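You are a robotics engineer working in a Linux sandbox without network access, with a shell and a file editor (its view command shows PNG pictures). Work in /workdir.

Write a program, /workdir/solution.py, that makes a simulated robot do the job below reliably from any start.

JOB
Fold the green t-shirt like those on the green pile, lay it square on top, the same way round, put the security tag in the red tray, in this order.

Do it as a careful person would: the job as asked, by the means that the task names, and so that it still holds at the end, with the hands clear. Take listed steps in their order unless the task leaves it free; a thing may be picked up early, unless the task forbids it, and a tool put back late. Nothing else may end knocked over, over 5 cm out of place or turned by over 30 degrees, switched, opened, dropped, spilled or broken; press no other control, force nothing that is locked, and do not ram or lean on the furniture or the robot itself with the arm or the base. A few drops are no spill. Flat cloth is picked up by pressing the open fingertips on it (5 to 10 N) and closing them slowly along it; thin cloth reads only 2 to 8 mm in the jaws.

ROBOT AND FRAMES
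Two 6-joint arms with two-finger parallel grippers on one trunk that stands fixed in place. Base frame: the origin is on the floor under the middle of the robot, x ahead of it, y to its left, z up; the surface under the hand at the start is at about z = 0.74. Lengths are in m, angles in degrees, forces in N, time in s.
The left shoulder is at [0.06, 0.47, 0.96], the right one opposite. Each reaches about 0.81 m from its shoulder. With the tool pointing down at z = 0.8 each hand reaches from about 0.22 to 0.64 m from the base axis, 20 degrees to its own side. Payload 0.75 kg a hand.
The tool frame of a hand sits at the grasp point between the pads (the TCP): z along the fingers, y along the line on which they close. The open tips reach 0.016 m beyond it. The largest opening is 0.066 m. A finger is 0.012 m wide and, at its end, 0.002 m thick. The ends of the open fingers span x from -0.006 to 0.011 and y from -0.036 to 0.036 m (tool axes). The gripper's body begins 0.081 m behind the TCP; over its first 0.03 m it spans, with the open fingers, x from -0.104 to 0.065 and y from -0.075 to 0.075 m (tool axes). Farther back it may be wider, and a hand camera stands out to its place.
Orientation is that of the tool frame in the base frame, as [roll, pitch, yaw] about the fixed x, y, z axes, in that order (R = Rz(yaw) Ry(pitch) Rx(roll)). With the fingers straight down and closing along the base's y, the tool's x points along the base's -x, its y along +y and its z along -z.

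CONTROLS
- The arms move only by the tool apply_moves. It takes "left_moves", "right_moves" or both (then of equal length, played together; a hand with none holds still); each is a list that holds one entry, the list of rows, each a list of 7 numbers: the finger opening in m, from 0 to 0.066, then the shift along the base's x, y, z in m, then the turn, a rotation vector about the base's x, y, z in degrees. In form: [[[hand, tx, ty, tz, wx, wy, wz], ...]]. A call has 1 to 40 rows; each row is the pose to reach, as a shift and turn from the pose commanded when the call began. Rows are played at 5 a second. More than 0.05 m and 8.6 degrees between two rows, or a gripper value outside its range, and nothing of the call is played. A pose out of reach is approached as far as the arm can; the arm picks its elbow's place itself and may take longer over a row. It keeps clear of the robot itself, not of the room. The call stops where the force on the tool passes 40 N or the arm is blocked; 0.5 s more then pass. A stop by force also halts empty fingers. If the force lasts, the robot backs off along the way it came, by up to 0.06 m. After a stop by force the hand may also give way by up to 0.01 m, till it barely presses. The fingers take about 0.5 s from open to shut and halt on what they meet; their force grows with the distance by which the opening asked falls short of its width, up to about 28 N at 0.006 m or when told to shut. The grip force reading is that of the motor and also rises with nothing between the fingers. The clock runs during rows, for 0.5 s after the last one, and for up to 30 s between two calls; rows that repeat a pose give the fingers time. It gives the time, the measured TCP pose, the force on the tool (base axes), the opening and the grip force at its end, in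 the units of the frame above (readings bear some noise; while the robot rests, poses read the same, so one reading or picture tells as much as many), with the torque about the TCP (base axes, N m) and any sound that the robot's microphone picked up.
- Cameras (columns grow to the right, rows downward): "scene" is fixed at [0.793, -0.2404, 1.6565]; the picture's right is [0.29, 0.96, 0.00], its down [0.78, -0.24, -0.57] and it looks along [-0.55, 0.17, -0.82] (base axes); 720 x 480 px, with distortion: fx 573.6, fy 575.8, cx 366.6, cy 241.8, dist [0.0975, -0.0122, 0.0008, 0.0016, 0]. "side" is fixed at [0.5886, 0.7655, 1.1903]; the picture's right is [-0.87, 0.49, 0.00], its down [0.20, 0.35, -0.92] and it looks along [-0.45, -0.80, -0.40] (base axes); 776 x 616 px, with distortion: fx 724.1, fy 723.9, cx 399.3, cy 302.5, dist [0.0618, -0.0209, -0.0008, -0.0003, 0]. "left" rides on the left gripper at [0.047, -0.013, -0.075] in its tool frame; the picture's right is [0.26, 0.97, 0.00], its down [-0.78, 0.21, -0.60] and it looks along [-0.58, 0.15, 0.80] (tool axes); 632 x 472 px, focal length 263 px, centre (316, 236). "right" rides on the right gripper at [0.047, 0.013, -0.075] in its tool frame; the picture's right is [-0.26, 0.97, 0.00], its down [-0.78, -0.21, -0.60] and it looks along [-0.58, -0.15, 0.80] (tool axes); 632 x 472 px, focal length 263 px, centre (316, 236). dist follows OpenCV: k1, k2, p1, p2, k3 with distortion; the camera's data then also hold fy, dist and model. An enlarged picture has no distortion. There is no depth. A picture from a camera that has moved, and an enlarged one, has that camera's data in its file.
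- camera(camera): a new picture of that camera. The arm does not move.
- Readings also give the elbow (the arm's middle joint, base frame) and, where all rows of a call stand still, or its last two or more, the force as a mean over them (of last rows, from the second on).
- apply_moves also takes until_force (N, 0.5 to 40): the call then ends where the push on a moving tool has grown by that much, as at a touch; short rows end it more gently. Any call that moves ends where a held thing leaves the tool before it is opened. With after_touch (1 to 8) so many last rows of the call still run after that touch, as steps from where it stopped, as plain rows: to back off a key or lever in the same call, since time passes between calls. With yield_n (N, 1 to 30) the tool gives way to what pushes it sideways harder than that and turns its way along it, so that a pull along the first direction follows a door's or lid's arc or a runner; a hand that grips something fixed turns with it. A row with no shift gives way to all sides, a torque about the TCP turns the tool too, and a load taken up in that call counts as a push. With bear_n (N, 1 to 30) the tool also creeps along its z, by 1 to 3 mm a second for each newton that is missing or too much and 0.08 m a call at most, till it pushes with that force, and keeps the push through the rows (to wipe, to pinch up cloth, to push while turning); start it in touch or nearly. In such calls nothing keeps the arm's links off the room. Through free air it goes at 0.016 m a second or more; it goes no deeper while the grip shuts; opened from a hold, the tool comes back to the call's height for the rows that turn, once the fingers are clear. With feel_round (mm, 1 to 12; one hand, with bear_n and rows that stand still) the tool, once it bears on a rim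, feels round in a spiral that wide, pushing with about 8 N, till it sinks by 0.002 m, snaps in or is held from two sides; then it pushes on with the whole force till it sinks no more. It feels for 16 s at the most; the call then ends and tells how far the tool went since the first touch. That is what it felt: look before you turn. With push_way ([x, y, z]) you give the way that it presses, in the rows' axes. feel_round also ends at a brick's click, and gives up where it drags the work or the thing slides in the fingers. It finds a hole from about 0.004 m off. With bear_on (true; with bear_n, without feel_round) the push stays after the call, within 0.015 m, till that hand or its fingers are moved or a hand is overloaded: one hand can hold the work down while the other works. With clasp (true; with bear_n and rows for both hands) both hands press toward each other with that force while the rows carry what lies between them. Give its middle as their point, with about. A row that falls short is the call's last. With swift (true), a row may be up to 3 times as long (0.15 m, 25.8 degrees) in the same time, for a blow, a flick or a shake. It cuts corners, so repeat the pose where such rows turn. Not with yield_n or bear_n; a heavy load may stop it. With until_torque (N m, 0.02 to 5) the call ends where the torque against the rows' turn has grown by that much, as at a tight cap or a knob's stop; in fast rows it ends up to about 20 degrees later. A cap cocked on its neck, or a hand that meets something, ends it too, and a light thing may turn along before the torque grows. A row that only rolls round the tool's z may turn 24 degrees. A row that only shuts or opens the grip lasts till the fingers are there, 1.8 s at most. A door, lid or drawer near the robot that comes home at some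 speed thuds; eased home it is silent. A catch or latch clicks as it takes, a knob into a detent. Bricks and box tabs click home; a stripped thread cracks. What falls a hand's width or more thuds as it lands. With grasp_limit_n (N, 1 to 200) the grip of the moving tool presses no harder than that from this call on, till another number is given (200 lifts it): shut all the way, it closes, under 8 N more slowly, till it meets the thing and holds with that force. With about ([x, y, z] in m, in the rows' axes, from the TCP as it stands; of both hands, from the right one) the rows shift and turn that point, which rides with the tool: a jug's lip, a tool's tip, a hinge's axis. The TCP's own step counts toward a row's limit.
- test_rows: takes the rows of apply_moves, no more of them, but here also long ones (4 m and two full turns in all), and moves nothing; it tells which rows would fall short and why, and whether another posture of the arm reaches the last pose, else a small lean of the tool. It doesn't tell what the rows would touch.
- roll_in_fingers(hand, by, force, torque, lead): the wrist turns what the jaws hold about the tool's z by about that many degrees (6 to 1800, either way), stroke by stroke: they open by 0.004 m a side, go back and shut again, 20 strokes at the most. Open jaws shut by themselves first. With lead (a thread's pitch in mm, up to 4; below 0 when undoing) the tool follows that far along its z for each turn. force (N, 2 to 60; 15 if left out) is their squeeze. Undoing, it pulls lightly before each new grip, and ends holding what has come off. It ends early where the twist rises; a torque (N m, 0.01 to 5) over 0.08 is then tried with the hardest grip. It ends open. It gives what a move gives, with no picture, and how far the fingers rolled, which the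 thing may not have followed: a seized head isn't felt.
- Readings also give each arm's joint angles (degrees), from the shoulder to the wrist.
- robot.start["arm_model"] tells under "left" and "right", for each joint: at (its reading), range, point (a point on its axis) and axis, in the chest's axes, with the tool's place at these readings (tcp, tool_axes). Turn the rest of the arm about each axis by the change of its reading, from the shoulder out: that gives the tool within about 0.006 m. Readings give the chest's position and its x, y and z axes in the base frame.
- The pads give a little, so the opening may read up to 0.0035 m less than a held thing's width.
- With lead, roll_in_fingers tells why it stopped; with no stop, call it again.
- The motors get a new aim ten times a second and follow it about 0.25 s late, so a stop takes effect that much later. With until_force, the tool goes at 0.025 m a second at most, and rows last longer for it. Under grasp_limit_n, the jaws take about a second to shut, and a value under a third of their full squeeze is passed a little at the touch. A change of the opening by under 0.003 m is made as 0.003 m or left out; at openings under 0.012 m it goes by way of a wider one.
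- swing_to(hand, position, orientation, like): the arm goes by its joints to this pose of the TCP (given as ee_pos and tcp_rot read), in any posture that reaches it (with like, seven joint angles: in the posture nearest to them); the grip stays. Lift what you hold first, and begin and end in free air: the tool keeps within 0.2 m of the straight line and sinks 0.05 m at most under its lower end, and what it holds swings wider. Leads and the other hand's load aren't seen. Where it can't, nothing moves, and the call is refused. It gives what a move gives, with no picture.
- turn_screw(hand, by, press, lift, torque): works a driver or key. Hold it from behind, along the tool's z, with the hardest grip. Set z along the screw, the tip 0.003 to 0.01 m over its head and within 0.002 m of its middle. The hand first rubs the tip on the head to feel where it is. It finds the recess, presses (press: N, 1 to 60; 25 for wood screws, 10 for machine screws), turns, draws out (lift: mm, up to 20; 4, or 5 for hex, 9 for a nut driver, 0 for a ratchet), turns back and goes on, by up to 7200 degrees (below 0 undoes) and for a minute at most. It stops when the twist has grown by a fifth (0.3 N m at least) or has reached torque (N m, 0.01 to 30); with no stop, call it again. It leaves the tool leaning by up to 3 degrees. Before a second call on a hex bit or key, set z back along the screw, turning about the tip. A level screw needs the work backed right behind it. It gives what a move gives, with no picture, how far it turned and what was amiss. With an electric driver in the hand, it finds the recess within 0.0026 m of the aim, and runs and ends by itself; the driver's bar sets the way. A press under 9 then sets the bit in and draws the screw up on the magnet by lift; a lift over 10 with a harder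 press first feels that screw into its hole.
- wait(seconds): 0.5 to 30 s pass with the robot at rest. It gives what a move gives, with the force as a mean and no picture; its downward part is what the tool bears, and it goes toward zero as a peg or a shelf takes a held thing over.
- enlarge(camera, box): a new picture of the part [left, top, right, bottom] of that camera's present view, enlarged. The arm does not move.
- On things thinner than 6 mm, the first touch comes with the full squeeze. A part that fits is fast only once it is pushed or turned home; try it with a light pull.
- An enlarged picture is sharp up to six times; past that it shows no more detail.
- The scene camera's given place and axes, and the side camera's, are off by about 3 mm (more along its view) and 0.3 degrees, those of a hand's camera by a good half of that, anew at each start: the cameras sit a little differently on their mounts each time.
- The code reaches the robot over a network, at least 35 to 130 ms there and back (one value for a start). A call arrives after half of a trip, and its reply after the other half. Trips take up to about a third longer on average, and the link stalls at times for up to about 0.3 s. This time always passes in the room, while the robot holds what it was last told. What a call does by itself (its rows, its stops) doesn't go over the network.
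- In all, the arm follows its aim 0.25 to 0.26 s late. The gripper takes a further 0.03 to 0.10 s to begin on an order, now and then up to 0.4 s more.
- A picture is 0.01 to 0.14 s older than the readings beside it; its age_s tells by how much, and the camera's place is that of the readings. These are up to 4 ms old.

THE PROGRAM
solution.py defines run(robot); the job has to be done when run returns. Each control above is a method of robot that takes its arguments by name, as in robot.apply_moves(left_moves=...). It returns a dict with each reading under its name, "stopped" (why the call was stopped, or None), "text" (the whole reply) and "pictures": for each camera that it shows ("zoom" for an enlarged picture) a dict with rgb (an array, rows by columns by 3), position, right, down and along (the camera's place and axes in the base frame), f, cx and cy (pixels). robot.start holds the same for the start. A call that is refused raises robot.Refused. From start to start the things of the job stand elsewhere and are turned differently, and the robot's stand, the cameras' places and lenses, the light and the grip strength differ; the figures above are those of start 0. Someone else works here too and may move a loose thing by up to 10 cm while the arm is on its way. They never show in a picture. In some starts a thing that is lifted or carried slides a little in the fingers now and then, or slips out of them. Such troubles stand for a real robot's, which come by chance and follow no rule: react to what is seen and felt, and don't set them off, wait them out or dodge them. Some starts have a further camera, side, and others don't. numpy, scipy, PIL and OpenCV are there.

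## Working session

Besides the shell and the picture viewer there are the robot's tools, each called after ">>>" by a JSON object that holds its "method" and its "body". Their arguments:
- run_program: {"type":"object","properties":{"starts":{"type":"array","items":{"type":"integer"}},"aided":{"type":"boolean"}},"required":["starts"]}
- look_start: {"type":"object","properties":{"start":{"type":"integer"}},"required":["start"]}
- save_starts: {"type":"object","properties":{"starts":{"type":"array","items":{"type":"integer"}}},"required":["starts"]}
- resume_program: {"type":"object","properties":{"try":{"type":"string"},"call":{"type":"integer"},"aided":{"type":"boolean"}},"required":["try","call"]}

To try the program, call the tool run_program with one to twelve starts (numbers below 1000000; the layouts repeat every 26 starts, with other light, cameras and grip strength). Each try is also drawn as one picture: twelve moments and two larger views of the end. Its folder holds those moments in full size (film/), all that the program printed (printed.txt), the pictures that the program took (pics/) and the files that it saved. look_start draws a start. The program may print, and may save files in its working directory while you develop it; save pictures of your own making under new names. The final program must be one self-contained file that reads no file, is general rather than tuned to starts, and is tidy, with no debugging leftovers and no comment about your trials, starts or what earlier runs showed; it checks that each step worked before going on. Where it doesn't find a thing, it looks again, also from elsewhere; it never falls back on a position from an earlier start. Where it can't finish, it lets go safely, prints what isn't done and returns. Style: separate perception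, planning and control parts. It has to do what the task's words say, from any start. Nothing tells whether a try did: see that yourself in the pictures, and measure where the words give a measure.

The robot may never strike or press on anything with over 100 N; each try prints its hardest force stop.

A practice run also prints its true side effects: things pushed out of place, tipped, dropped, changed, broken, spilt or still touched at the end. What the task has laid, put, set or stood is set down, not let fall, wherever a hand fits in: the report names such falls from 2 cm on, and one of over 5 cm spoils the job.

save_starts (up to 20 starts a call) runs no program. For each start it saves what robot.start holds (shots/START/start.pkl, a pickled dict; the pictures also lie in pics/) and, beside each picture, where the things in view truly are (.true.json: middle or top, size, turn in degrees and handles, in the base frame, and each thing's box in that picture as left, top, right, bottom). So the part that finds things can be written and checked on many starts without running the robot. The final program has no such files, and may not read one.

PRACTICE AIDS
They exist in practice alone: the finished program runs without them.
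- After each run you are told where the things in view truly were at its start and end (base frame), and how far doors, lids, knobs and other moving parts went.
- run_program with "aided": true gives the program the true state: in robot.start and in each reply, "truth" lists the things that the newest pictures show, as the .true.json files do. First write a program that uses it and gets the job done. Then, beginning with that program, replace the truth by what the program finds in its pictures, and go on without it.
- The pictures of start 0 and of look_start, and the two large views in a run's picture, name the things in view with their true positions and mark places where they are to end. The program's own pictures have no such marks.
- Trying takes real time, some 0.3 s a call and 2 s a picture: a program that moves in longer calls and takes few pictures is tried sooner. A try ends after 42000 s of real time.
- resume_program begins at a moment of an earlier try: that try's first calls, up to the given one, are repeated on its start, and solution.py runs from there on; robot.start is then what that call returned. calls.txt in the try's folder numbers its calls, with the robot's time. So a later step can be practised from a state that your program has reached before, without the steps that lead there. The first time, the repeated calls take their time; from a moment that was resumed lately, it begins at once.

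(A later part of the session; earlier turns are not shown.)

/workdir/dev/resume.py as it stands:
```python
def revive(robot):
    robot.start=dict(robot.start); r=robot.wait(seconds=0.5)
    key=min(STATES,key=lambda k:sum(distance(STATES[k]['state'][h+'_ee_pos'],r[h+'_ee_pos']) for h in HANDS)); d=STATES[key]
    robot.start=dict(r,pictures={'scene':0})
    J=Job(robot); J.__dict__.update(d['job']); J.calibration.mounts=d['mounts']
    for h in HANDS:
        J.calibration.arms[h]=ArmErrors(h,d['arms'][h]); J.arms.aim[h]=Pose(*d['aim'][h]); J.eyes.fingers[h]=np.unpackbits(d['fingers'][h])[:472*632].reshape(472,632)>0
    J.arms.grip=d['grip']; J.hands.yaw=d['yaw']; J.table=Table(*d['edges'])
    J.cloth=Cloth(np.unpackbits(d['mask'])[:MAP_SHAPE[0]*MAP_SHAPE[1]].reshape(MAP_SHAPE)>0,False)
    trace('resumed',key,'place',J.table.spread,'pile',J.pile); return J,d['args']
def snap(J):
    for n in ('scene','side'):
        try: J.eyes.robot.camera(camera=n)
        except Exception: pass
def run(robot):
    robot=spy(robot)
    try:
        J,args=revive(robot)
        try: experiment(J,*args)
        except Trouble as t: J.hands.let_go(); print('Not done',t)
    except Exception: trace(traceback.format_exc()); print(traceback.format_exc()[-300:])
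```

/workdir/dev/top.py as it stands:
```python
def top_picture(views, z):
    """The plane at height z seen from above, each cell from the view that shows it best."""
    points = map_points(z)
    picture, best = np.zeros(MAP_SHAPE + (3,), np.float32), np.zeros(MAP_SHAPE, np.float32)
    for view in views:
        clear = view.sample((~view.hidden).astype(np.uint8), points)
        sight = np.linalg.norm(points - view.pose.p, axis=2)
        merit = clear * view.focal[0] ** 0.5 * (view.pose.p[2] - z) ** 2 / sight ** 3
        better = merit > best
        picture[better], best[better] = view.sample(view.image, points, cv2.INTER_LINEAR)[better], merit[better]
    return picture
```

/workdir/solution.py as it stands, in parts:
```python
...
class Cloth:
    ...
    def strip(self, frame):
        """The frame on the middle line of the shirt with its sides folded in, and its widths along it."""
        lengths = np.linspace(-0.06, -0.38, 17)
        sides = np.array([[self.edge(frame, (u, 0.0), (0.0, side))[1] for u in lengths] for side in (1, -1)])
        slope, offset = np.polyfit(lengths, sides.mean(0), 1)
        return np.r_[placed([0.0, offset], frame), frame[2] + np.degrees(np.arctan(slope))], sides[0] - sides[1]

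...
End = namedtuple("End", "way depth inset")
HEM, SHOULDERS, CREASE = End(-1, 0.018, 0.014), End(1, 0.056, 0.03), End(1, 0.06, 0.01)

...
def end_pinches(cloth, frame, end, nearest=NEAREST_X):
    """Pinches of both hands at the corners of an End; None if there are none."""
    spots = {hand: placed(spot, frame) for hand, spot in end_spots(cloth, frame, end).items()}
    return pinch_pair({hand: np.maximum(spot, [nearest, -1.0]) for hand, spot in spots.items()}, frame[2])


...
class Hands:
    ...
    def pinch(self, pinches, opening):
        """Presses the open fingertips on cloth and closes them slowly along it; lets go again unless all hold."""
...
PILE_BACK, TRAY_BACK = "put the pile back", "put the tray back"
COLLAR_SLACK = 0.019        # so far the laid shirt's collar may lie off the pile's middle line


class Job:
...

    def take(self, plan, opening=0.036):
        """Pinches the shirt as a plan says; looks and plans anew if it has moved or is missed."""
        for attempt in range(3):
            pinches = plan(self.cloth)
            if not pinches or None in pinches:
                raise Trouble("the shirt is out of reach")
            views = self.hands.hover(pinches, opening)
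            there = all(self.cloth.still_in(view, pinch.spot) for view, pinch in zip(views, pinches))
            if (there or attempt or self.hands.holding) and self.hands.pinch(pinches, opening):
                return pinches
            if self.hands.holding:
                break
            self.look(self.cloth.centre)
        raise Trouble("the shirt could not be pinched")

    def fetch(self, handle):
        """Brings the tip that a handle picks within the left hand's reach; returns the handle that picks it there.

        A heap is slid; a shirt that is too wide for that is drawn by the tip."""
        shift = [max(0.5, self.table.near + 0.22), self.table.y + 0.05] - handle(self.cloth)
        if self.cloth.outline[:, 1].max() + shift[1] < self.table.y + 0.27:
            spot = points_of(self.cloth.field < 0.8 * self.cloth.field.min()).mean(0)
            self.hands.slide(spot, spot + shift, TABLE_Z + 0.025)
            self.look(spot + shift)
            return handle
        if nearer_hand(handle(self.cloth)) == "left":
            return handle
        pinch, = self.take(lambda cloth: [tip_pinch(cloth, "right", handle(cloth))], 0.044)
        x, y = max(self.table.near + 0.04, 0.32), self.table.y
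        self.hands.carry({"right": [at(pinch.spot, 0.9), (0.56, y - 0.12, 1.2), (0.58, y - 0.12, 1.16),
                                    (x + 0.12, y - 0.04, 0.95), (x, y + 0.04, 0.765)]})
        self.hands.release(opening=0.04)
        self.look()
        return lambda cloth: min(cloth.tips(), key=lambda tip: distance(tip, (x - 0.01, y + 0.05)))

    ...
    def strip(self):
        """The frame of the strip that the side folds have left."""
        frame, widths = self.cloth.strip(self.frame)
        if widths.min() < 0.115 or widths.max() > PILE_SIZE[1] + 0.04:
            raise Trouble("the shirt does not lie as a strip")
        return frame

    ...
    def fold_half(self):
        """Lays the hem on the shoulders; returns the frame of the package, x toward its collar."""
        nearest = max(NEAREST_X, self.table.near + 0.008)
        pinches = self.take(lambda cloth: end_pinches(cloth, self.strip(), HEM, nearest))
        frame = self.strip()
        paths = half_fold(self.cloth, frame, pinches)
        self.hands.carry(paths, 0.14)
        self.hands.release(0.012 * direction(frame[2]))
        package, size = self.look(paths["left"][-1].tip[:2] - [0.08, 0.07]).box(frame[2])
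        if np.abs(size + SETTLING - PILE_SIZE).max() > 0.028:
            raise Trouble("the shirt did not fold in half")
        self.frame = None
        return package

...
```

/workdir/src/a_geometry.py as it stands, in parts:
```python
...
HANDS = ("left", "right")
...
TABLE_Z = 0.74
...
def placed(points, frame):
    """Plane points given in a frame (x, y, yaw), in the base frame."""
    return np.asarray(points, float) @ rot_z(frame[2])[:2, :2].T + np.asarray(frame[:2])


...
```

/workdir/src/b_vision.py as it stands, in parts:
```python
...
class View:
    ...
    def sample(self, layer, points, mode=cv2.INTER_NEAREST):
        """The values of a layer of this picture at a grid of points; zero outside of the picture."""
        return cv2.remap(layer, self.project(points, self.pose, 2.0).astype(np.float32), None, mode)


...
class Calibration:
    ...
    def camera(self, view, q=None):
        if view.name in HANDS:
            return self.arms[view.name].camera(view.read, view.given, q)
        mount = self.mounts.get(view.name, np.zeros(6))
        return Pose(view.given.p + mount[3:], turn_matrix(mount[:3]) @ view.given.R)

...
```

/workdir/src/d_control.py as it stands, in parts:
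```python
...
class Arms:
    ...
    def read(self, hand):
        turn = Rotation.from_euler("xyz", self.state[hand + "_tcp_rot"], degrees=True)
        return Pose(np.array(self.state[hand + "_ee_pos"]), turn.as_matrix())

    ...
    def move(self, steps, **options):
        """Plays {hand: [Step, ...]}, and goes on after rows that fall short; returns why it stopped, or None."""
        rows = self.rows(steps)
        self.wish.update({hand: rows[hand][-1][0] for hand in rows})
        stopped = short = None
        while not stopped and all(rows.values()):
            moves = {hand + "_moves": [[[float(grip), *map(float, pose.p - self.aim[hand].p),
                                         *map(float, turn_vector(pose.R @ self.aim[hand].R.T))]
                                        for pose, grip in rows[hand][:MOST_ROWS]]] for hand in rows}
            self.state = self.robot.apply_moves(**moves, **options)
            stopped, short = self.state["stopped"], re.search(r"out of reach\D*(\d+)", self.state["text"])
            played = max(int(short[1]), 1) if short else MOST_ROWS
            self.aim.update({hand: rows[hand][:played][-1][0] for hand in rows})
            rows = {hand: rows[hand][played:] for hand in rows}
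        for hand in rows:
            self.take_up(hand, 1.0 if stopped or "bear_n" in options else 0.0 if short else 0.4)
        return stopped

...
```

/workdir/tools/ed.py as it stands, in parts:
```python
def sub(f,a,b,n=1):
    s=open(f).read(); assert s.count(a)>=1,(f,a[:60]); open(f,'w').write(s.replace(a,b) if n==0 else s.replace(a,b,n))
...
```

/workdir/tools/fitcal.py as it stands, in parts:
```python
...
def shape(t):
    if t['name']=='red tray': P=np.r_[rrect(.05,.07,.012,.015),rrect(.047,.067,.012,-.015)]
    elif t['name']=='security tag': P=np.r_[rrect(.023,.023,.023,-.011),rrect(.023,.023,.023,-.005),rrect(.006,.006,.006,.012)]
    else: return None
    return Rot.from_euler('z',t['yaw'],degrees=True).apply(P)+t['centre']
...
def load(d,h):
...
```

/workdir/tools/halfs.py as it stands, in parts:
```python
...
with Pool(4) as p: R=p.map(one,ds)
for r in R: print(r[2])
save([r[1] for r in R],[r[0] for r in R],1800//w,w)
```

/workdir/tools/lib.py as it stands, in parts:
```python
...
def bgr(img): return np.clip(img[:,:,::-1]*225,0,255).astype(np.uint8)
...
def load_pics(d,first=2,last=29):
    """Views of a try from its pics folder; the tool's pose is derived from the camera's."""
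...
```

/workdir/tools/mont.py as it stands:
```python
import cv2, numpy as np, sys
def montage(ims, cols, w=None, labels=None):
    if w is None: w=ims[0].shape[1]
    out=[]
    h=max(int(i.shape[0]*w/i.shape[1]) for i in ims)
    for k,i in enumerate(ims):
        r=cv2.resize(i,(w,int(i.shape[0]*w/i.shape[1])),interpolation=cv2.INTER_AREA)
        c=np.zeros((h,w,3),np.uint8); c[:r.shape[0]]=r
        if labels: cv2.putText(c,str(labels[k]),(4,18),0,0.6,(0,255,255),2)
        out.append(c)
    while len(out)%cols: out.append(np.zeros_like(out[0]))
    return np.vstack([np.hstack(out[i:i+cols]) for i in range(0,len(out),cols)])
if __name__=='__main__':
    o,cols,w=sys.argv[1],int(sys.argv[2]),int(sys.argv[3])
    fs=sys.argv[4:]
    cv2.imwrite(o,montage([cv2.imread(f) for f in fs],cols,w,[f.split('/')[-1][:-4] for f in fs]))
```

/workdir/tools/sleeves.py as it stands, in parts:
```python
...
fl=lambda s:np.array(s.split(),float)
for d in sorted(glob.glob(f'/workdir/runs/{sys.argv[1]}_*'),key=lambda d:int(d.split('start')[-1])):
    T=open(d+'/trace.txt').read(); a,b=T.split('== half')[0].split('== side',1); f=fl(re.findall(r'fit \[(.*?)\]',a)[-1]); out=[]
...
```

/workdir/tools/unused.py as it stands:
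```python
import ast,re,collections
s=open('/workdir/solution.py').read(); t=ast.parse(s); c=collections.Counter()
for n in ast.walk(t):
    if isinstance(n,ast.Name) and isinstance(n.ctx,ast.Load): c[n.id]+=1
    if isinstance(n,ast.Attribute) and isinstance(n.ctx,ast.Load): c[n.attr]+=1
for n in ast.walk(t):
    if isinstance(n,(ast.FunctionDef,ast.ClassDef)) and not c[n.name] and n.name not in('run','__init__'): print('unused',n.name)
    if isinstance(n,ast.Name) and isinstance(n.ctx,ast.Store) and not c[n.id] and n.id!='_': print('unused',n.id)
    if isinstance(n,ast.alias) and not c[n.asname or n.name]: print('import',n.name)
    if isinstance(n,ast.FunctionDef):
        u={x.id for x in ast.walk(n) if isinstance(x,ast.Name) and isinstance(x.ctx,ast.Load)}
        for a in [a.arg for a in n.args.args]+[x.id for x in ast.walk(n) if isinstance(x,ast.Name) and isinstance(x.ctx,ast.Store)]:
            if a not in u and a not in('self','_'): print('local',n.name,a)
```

View /workdir/view/a.png

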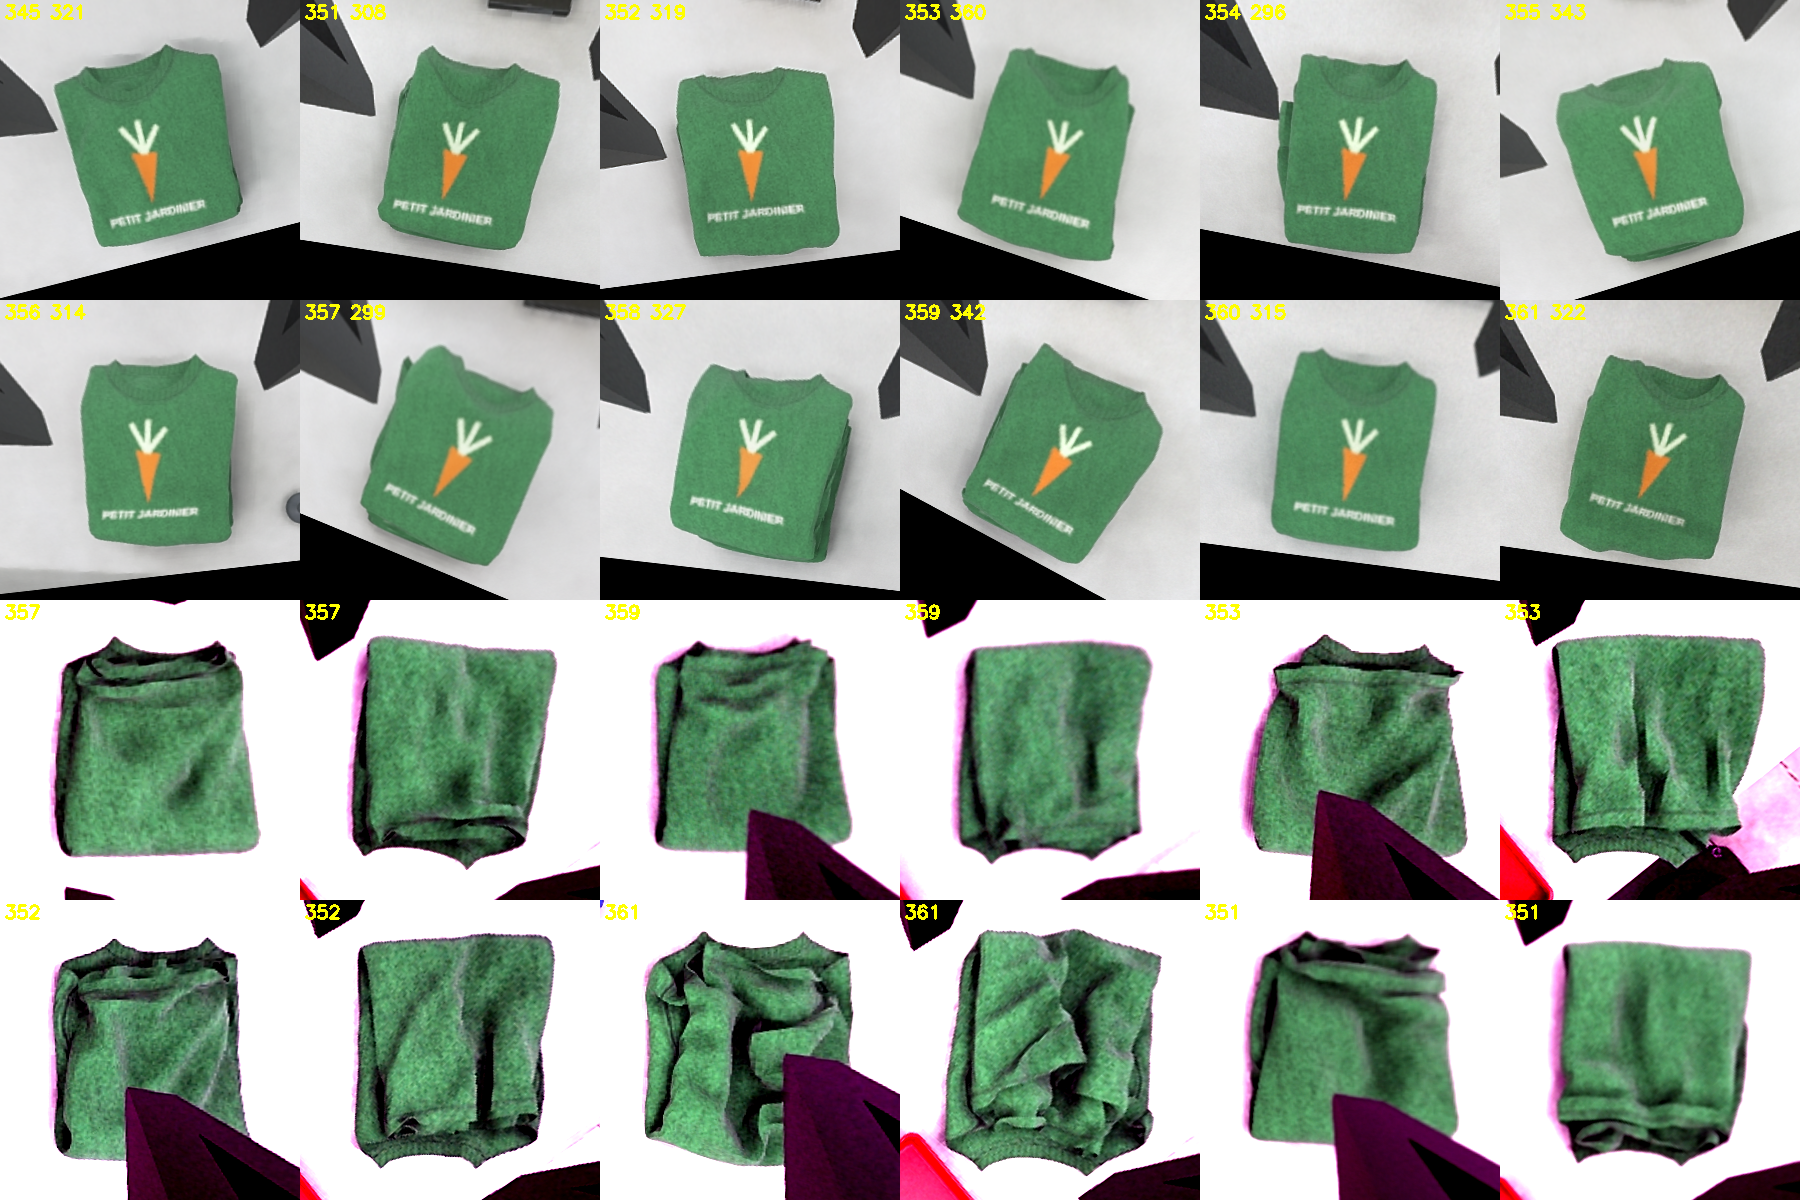

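```bash
cd /workdir && python3 tools/halfs.py 044_start361,044_start353 440; cp view/a.png view/b.png; python3 tools/story.py 044_start361 225 8; ls runs/044_start361/pics/*.png | xargs -n1 basename | awk -F_ '$1+0>=200 && $1+0<=245' | tr '\n' ' '; sed -n 205,245p runs/044_start361/calls.txt | sed 's/apply_moves/m/;s/camera/c/;s/ s / /' | tr '\n' ';'; python3 - <<'E'
exec(open('/workdir/tools/lib.py').read())
a=cv2.imread('/workdir/view/a.png'); b=cv2.imread('/workdir/view/b.png')
fs=[f for f in sorted(glob.glob('/workdir/runs/044_start361/pics/*.png')) if 214<=int(f.split('/')[-1][:3])<=240]
fs=[f for f in fs if json.load(open(f[:-3]+'json'))['position'][2]<1.05][-4:]
c=montage([cv2.imread(f) for f in fs],4,450,[f.split('/')[-1] for f in fs])
W=1800; pad=lambda i:np.pad(i,((0,0),(0,W-i.shape[1]),(0,0)))
cv2.imwrite('/workdir/view/a.png',np.vstack([pad(a),pad(b),pad(c)]))
E
```

```text
361 near 0.23 collar x 0.729 len 442 pinch [-423 -415] hems [-423 -415] sh -44 back 33 goal -84 collar moved -42 goal-collar -45 pack [229 205]
353 near 0.32 collar x 0.759 len 434 pinch [-422 -416] hems [-422 -416] sh -40 back 59 goal -114 collar moved -68 goal-collar -46 pack [215 200]
202_left.png 203_right.png 205_left.png 206_right.png 215_left.png 216_right.png 218_left.png 219_right.png 222_left.png 223_right.png 231_left.png 232_right.png 234_left.png 235_right.png 242_left.png 243_right.png 245_left.png 205 322.6 m;206 324.0 m;207 327.8 m;208 327.9 c;209 328.0 c;210 329.9 m;211 330.0 c;212 330.1 c;213 334.0 m;214 335.4 m;215 341.6 m;216 343.0 m;217 347.6 m;218 347.8 c;219 347.9 c;220 349.7 m;221 349.8 c;222 349.9 c;223 354.3 m;224 355.8 m;225 361.2 m;226 362.6 m;227 364.8 m;228 364.9 c;229 366.7 m;230 366.8 c;231 371.7 m;232 371.8 c;233 372.0 c;234 373.2 m;235 374.4 m;236 382.3 m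;237 389.2 m;238 390.2 m;239 391.2 m;240 395.2 m;241 402.7 m;242 403.9 m;243 404.9 m;244 406.1 m;245 408.3 m;
```

View /workdir/view/a.png

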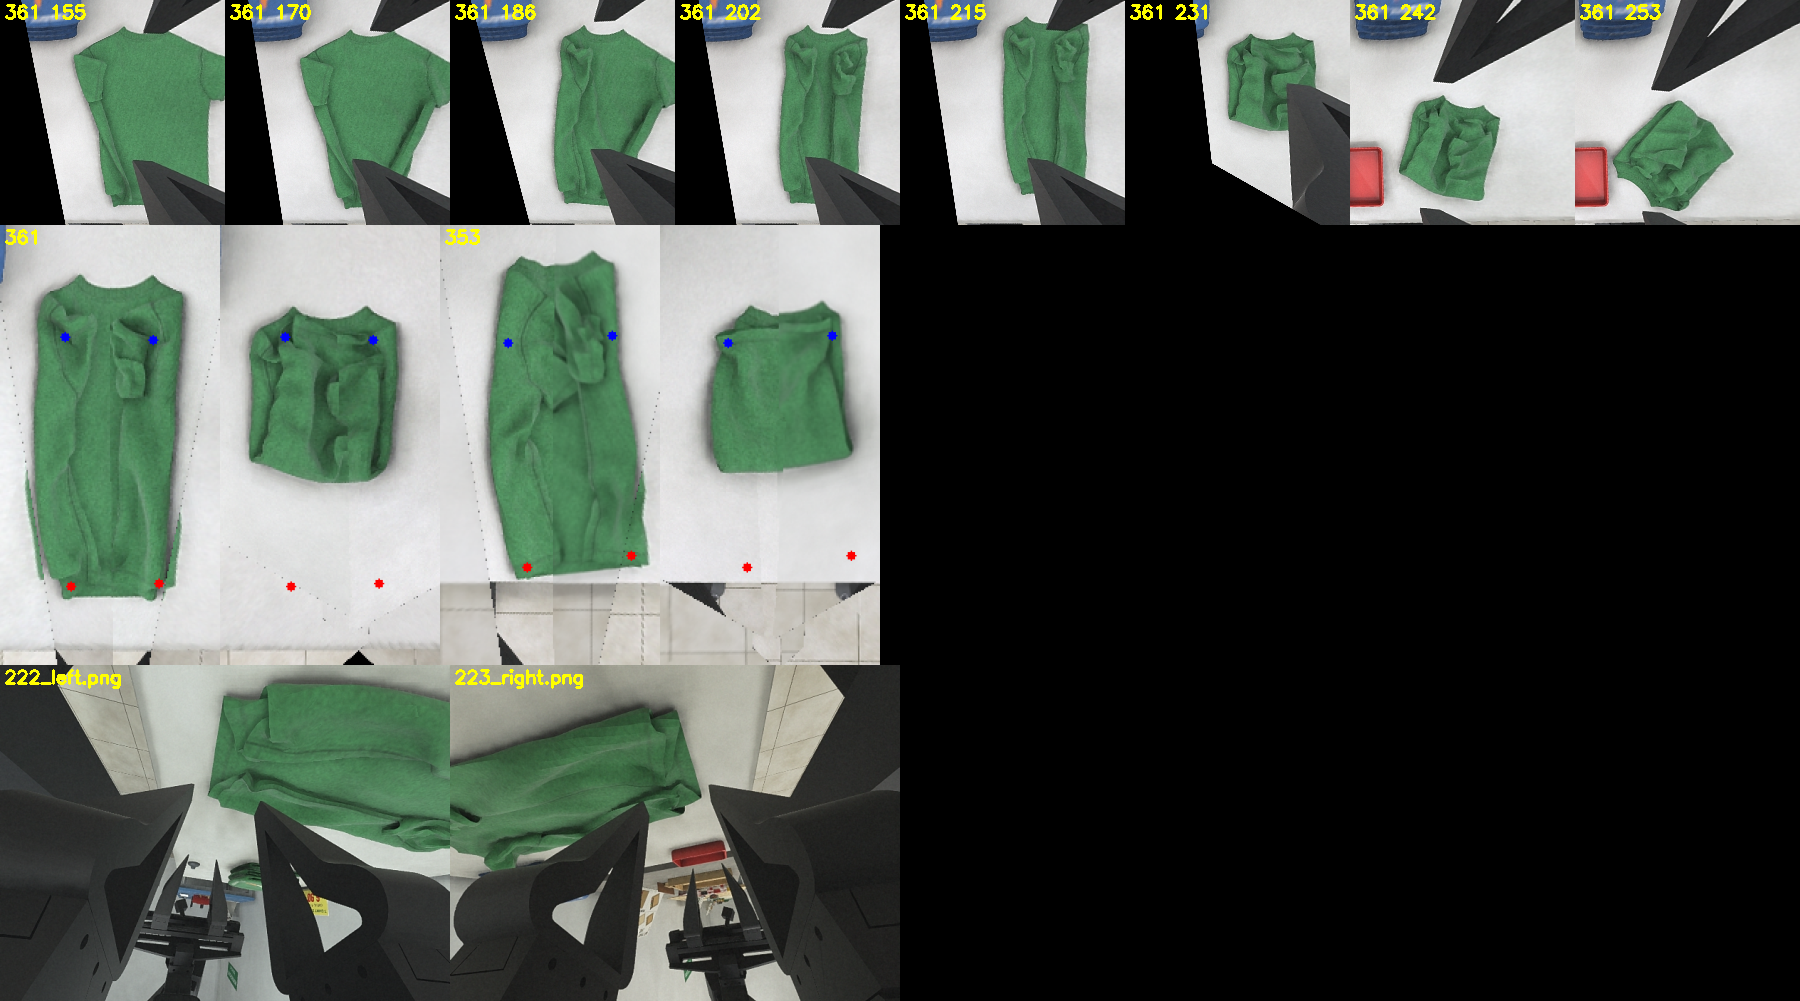

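```bash
cd /workdir && python3 - <<'E'
s=open('/workdir/tools/halfs.py').read()
a=s.index("    out=[]\n"); b=s.index("ds=sum")
s=s[:a]+'''    H=[v for v in load_pics(d,SV[-1].n+1,PV[0].n-1) if v.name in HANDS][-2:]; out=[]
    for v in H:
        v.pose=cal.camera(v); q=[q for q in pin if q.hand==v.name][0]; h=w//2
        g=(np.indices((w*2//3,h)).transpose(1,2,0)-[w*0.47,h/2])*-0.09/h; P=np.dstack([placed(g,(*q.spot[:2],fr[2])),np.full(g.shape[:2],TABLE_Z+0.008)])
        im=bgr(v.sample(v.image,P,cv2.INTER_LINEAR)); m=np.median(im[:w//3,h//3:2*h//3],axis=(0,1)); im=np.clip((im-m)*2.5+m,0,255).astype(np.uint8)
        for e in (-1,1): y=int(w*0.47+e*0.018*h/0.09); cv2.line(im,(h//2-8,y),(h//2+8,y),(0,0,255),2)
        out.append(im)
    return d.split('start')[-1],np.hstack(out),''
'''+s[b:].replace("for r in R: print(r[2])\n","")
open('/workdir/tools/flaps.py','w').write(s)
E
python3 tools/flaps.py 043,044 300
```

```text
(no output)
```

View /workdir/view/a.png

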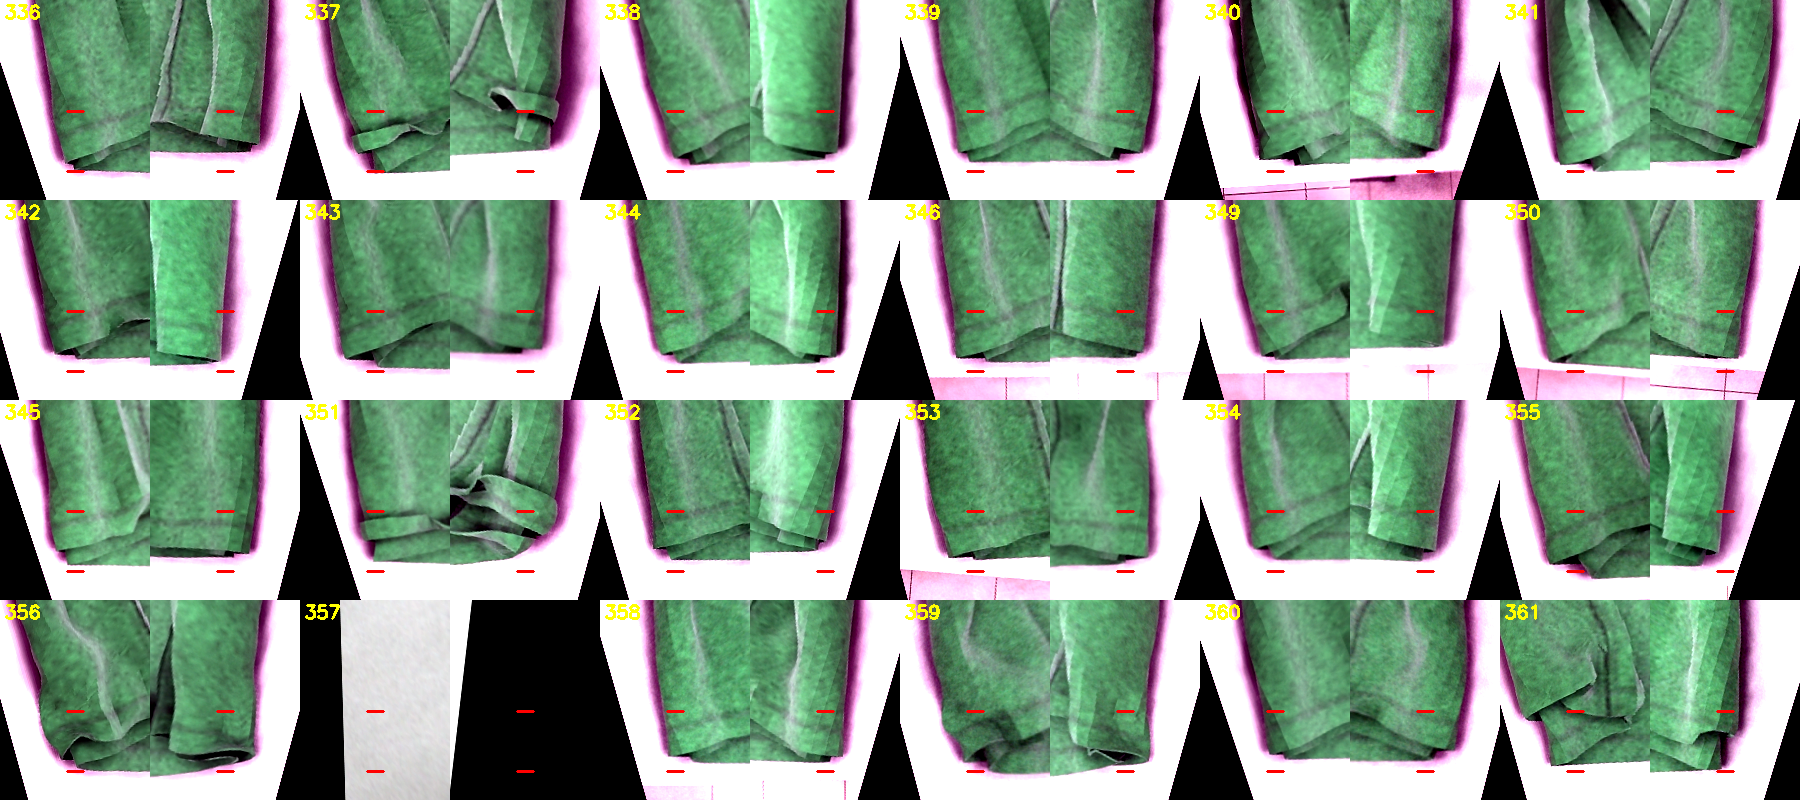

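```bash
cd /workdir && python3 tools/story.py 044_start351,044_start356,044_start357,044_start359 180 10; grep -h -B2 "pinched False" runs/03[1-9]_*/trace.txt | grep "missed" | cut -c1-140 | head -20; for s in 351 356 359; do echo $s $(ls runs/044_start$s/pics/*.png | xargs -n1 basename | awk -F_ '$1+0>=165 && $1+0<=255' | sed 's/_left.png/l/;s/_right.png/r/'); done
```

```text
[163 262s 1640r] missed l[0.272 0.042 0.747] w0.0/20 Fz10.7 r[ 0.281 -0.071  0.747] w3.5/16 Fz11.8 
[177 278s 1693r] missed l[0.277 0.045 0.746] w8.0/1 Fz1.4 r[ 0.285 -0.07   0.748] w8.7/2 Fz2.6 
[191 294s 1750r] missed l[0.28  0.046 0.747] w0.0/19 Fz12.9 r[ 0.286 -0.067  0.747] w4.1/22 Fz8.6 
[225 376s 2061r] missed l[0.508 0.15  0.752] w10.4/4 Fz3.0 r[0.416 0.046 0.755] w14.3/0 Fz2.7 
[239 397s 2230r] missed l[0.51  0.149 0.75 ] w13.9/2 Fz0.3 r[0.415 0.046 0.753] w10.3/2 Fz4.3 
[191 313s 1898r] missed l[0.296 0.089 0.747] w0.0/5 Fz9.1 r[ 0.295 -0.016  0.749] w2.9/22 Fz8.5 
[206 328s 2141r] missed l[0.502 0.134 0.753] w10.9/5 Fz3.6 r[0.435 0.035 0.752] w13.6/1 Fz1.7 
[192 291s 2023r] missed l[0.287 0.089 0.747] w18.3/0 Fz2.5 r[ 0.299 -0.043  0.745] w17.6/0 Fz3.2 
[205 311s 2278r] missed l[0.292 0.084 0.749] w0.0/4 Fz10.0 r[ 0.302 -0.032  0.748] w2.6/18 Fz10.0 
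[218 331s 2512r] missed l[0.292 0.084 0.749] w0.0/6 Fz9.0 r[ 0.309 -0.036  0.748] w3.1/19 Fz8.2 
[238 357s 2710r] missed l[0.289 0.084 0.749] w0.0/5 Fz9.3 r[ 0.307 -0.033  0.748] w3.5/20 Fz10.7 
[251 381s 2877r] missed l[0.288 0.079 0.749] w0.0/7 Fz8.5 r[ 0.303 -0.033  0.748] w2.2/25 Fz8.7 
[264 401s 2984r] missed l[0.284 0.08  0.749] w0.0/20 Fz11.1 r[ 0.301 -0.034  0.748] w3.1/25 Fz10.1 
[184 288s 1715r] missed l[0.299 0.068 0.744] w0.0/26 Fz11.6 r[ 0.286 -0.06   0.75 ] w3.3/34 Fz9.2 
[197 309s 1960r] missed l[0.285 0.063 0.744] w0.0/26 Fz12.8 r[ 0.288 -0.066  0.749] w2.6/23 Fz11.9 
[210 329s 2155r] missed l[0.298 0.063 0.746] w0.0/9 Fz9.0 r[ 0.289 -0.061  0.749] w3.3/25 Fz9.4 
[230 351s 2281r] missed l[0.286 0.063 0.745] w13.9/0 Fz0.4 r[ 0.287 -0.058  0.75 ] w8.6/0 Fz2.9 
[243 367s 2393r] missed l[0.304 0.063 0.747] w0.0/20 Fz9.1 r[ 0.288 -0.058  0.749] w3.3/20 Fz7.6 
[171 298s 2113r] missed l[0.316 0.086 0.742] w0.0/16 Fz9.2 r[ 0.311 -0.029  0.747] w2.5/22 Fz10.7 
[225 358s 2769r] missed l[0.506 0.14  0.754] w9.3/3 Fz3.4 r[0.417 0.033 0.755] w10.4/5 Fz1.6 
351 165l 166r 168l 169r 171r 180l 181r 184l 185r 193l 194r 196l 197r 199l 200r 209l 210r 212l 213r 220l 221r 223l 224r 231l 232r 234l 235r 242l 243r 245l 246r 253r 255r
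356 172l 173r 175l 176r 178r 188l 189r 191l 192r 201l 202r 204l 205r 208l 209r 215l 216r 219l 220r 222l 223r 232l 233r 235l 236r 243l 244r 246l 247r 254l 255r
359 165r 174l 175r 177l 178r 181l 191l 192r 194l 195r 197r 206l 207r 209l 210r 218l 219r 221l 222r 224l 225r 232l 233r 235l 236r 238l 239r 249l 250r 252l 253r
```

View /workdir/view/a.png

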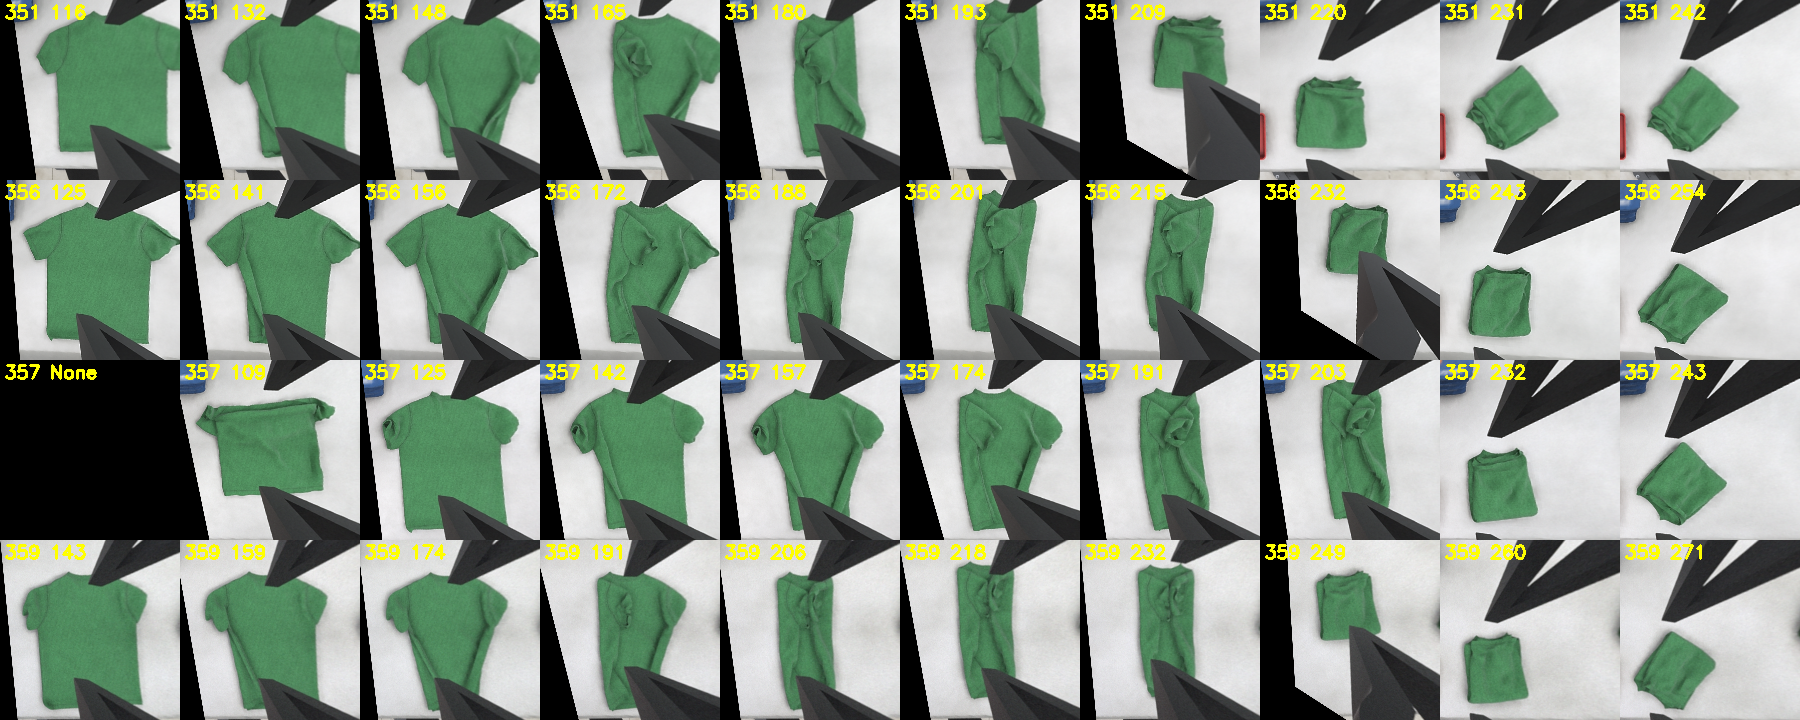

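```bash
cd /workdir && python3 - <<'E'
import glob
for s,lo,hi in ((356,185,225),(359,200,240),(351,180,205)):
    L=[l.split() for l in open(f'/workdir/runs/044_start{s}/calls.txt') if l[0].isdigit()]
    print(s,' '.join(f"{l[0]}:{l[3][0]}{float(l[1])-float(p[1]):.1f}"+''.join(l[4:]) for p,l in zip(L,L[1:]) if lo<=int(l[0])<=hi))
E
cat runs/044_*/calls.txt | awk 'NF>4' | cut -d' ' -f4- | sort | uniq -c | head; cat tools/res.py | head -30; cat tools/bx.sh; cat dev/x2.py | head -30
```

```text
356 185:a2.6 186:c0.1 187:c0.1 188:a1.9 189:c0.1 190:c0.0 191:a2.8 192:c0.1 193:c0.1 194:a1.1 195:a1.0 196:a7.2 197:a5.8 198:a1.7 199:a2.0 200:a0.8 201:c0.1 202:c0.1 203:a2.0 204:c0.1 205:c0.1 206:a3.9 207:a1.4 208:a3.7 209:a1.4 210:a3.8 211:c0.1 212:c0.1 213:a1.8 214:c0.1 215:c0.0 216:a3.9 217:a1.4 218:a5.6 219:a1.4 220:a4.6 221:c0.0 222:c0.1 223:a1.8 224:c0.1 225:c0.1
359 200:c0.1 201:a2.1 202:c0.1 203:c0.2 204:a2.8 205:c0.2 206:c0.1 207:a1.1 208:a1.2 209:a2.5 210:a5.9 211:a2.4 212:a1.0 213:a2.2 214:a0.8 215:c0.2 216:c0.1 217:a1.9 218:c0.1 219:c0.2 220:a4.2 221:a1.5 222:a3.9 223:a1.4 224:a3.8 225:c0.2 226:c0.1 227:a1.9 228:c0.2 229:c0.1 230:a4.0 231:a1.4 232:a5.5 233:a1.4 234:a4.7 235:c0.1 236:c0.2 237:a1.9 238:c0.1 239:c0.2 240:a4.3
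351 180:c0.2 181:a1.8 182:c0.1 183:c0.1 184:a4.1 185:a1.3 186:a3.9 187:a1.4 188:a3.8 189:c0.1 190:c0.1 191:a1.8 192:c0.1 193:c0.2 194:a4.0 195:a1.4 196:a5.4 197:a1.4 198:a4.6 199:c0.1 200:c0.2 201:a1.8 202:c0.1 203:c0.3 204:a4.0 205:a1.4
"""res.py state.st [state.st ...] -> dev/state.py (embedded job states for resume_program)"""
import sys,base64,zlib,pickle
S={f:pickle.load(open(f,'rb')) for f in sys.argv[1:]}
open('/workdir/dev/state.py','w').write('import base64,zlib\nSTATES=pickle.loads(zlib.decompress(base64.b64decode(%r)))\n'%base64.b64encode(zlib.compress(pickle.dumps(S))))
cd /workdir && python3 tools/build.py dev/top.py dev/dbg.py dev/hooks.py dev/state.py dev/resume.py dev/x2.py dev/xv.py
def zoom(J,tag,r=0.15):
    v=J.eyes.view('side'); P=np.array([at(p,z) for p in rectangle(2*r,0.22,J.pile) for z in (0.75,0.87)])
    q=v.project(P,v.pose); q=q[0] if isinstance(q,tuple) else q
    h,w=v.image.shape[:2]; lo=np.maximum(q.min(0),0); hi=np.minimum(q.max(0),[w,h])
    im=J.eyes.robot.enlarge(camera='side',box=[int(x) for x in (*lo,*hi)])['pictures']['zoom']['rgb']
    cv2.imwrite(f'z{SPY.n:03d}_{tag}.png',np.asarray(im)[:,:,::-1])
def lay_x(self,package):
    def plan(cloth): return end_pinches(cloth, cloth.box(package[2])[0], CREASE._replace(inset=X['inset']))
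    self.persist(self.slide_pile, self.table.pile_dock(self.pile, hull(self.cloth.outline), plan(self.cloth)[1]),then=self.look_at_pile)
    pinches = self.take(plan, X['opening'])
    transfer = Transfer(*self.cloth.box(package[2]), pinches)
    self.hands.carry(transfer.lift(self.pile), 0.12)
    self.drape(transfer); zoom(self,'held')
    X['release'](self,transfer)
    zoom(self,'laid')
    self.look_at_stack()
def experiment(J,package):
    STAGE[0]='drape'; lay_x(J,package)
    print([l for l in open('trace.txt') if 'JUDGE' in l][-1].split('corners')[1])
def rel0(J,T): J.hands.release(-0.014 * direction(J.pile[2]), 0.03)
def rel1(J,T):
    J.hands.settle(HANDS,0.006); state('settled',J.arms); zoom(J,'settled')
    J.hands.must({h:[Step(grip=0.03),Step()] for h in HANDS}); zoom(J,'open')
    J.hands.release(-0.03 * direction(J.pile[2]), 0.03)
```

```bash
cd /workdir && cat > tools/pinches.py <<'E'
"""pinches.py RUN: durations of the moves after each two-handed hover"""
import glob,sys,re
for d in sorted(glob.glob(f'/workdir/runs/{sys.argv[1]}_*')):
    L=[l.split() for l in open(d+'/calls.txt') if l[0].isdigit()]; k=''.join(l[3][0] for l in L); out=[]
    for m in list(re.finditer(r'(?=accacc(?:a+ca+c|a+ca+ca+ca+c)?a{1,2}cc(a+))',k))[1:]:
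        a,b=m.span(1)
        if int(L[a][0])>120: out.append(L[a][0]+':'+','.join(f'{float(L[i][1])-float(L[i-1][1]):.1f}' for i in range(a,min(b,a+7))))
    print(d[-3:],' | '.join(out))
E
python3 tools/pinches.py 044
```

```text
345 192:1.0,1.2,7.4,5.9,2.0,2.4 | 234:1.0,1.4,7.7,7.0,1.0,1.1,4.0
351 172:1.3,1.0,7.8,5.9,2.2,2.2,0.8 | 225:1.2,1.0,2.6,6.6,1.0,4.1,7.5 | 294:1.9 | 297:4.1 | 325:1.9 | 328:4.0 | 353:1.8 | 356:3.9
352 182:1.0,1.0,3.6,6.1,1.8,2.0,0.8 | 225:1.0,1.2,7.9,6.8,1.1,0.9,4.2 | 305:1.8 | 308:4.1 | 336:1.8 | 339:3.8 | 365:2.0 | 368:3.8
353 218:1.1,1.2,2.8,6.1,1.8,2.6 | 270:1.1,1.0,2.6,7.0,1.0,1.1,4.0
354 190:1.2,1.3,2.6,6.0,1.4,1.0,2.2 | 233:1.1,1.0,7.6,7.2,1.0,4.2,2.4
355 123:1.2,1.3,2.6,7.9,1.8,2.9 | 193:1.3,1.1,2.4,5.8,2.2,2.3 | 245:1.1,1.0,3.0,6.4,1.0,1.0,4.0 | 324:1.8 | 327:4.1 | 361:3.9 | 387:1.8 | 390:3.9
356 181:1.0,1.2,7.4,2.6,2.6 | 194:1.1,1.0,7.2,5.8,1.7,2.0,0.8 | 237:1.0,1.2,7.3,2.2,6.9,1.0,1.0
357 181:1.1,1.3,3.1,5.8,3.0,2.1,0.8 | 226:1.0,1.2,2.4,2.1,6.6,1.0,4.1
358 124:1.2,1.2,7.0,7.9,1.7,2.8 | 208:1.0,1.4,2.4,5.8,2.2,2.1,0.8 | 261:1.0,1.4,7.6,6.6,1.0,1.0,4.2
359 194:1.1,1.0,7.5,2.1,2.7 | 207:1.1,1.2,2.5,5.9,2.4,1.0,2.2 | 251:1.3,1.4,7.0,2.2,6.9,1.1,1.0
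360 185:1.2,0.9,3.4,5.8,1.8,2.1,0.9 | 228:1.0,1.2,8.0,6.8,1.2,1.0,4.0
361 192:1.3,1.1,7.2,6.0,2.0,2.2 | 234:1.2,1.2,7.9,6.9,1.0,1.0,4.0 | 309:1.8 | 312:4.0 | 341:1.9 | 344:3.9
```

```bash
cd /workdir && python3 - <<'E'
exec(open('/workdir/tools/ed.py').read())
sub(P,'End(-1, 0.018, 0.014), End(1, 0.056, 0.03)','End(-1, 0.018, 0.02), End(1, 0.056, 0.043)')
sub(J,'end_pinches(cloth, self.strip(), HEM, nearest))','end_pinches(cloth, self.strip(), HEM, nearest), WIDE_PINCH)')
s=open(J).read().replace(', 0.044)',', WIDE_PINCH)').replace('opening=0.036','opening=NARROW_PINCH')
open(J,'w').write(s)
sub(J,'''lie off the pile's middle line
''','''lie off the pile's middle line
NARROW_PINCH, WIDE_PINCH = 0.036, 0.044     # openings for a flat edge, and for a heap or several layers
''')
E
grep -n "_PINCH" src/*.py; python3 tools/build.py dev/top.py dev/dbg.py dev/hooks.py && timeout 550 python3 tools/mock.py 12 2>&1 | tail -3; python3 tools/build.py; python3 tools/unused.py; awk 'length>120' solution.py; cp solution.py old/solution045.py; cp -r src old/src045
```

```text
src/e_job.py:10:NARROW_PINCH, WIDE_PINCH = 0.036, 0.044     # openings for a flat edge, and for a heap or several layers
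src/e_job.py:229:    def take(self, plan, opening=NARROW_PINCH):
src/e_job.py:256:        pinch, = self.take(lambda cloth: [tip_pinch(cloth, "right", handle(cloth))], WIDE_PINCH)
src/e_job.py:271:        first, = self.take(lambda cloth: [tip_pinch(cloth, "left", fetched(cloth))], WIDE_PINCH)
src/e_job.py:279:        second, = self.take(lambda cloth: [tip_pinch(cloth, "right", cloth.trailing(held))], WIDE_PINCH)
src/e_job.py:386:        pinches = self.take(lambda cloth: end_pinches(cloth, self.strip(), HEM, nearest), WIDE_PINCH)
src/e_job.py:422:        pinches = self.take(plan, WIDE_PINCH)
reach half right [ 0.56 -0.18  1.13] [(3, -3)]
ok 353.4000000000004
```

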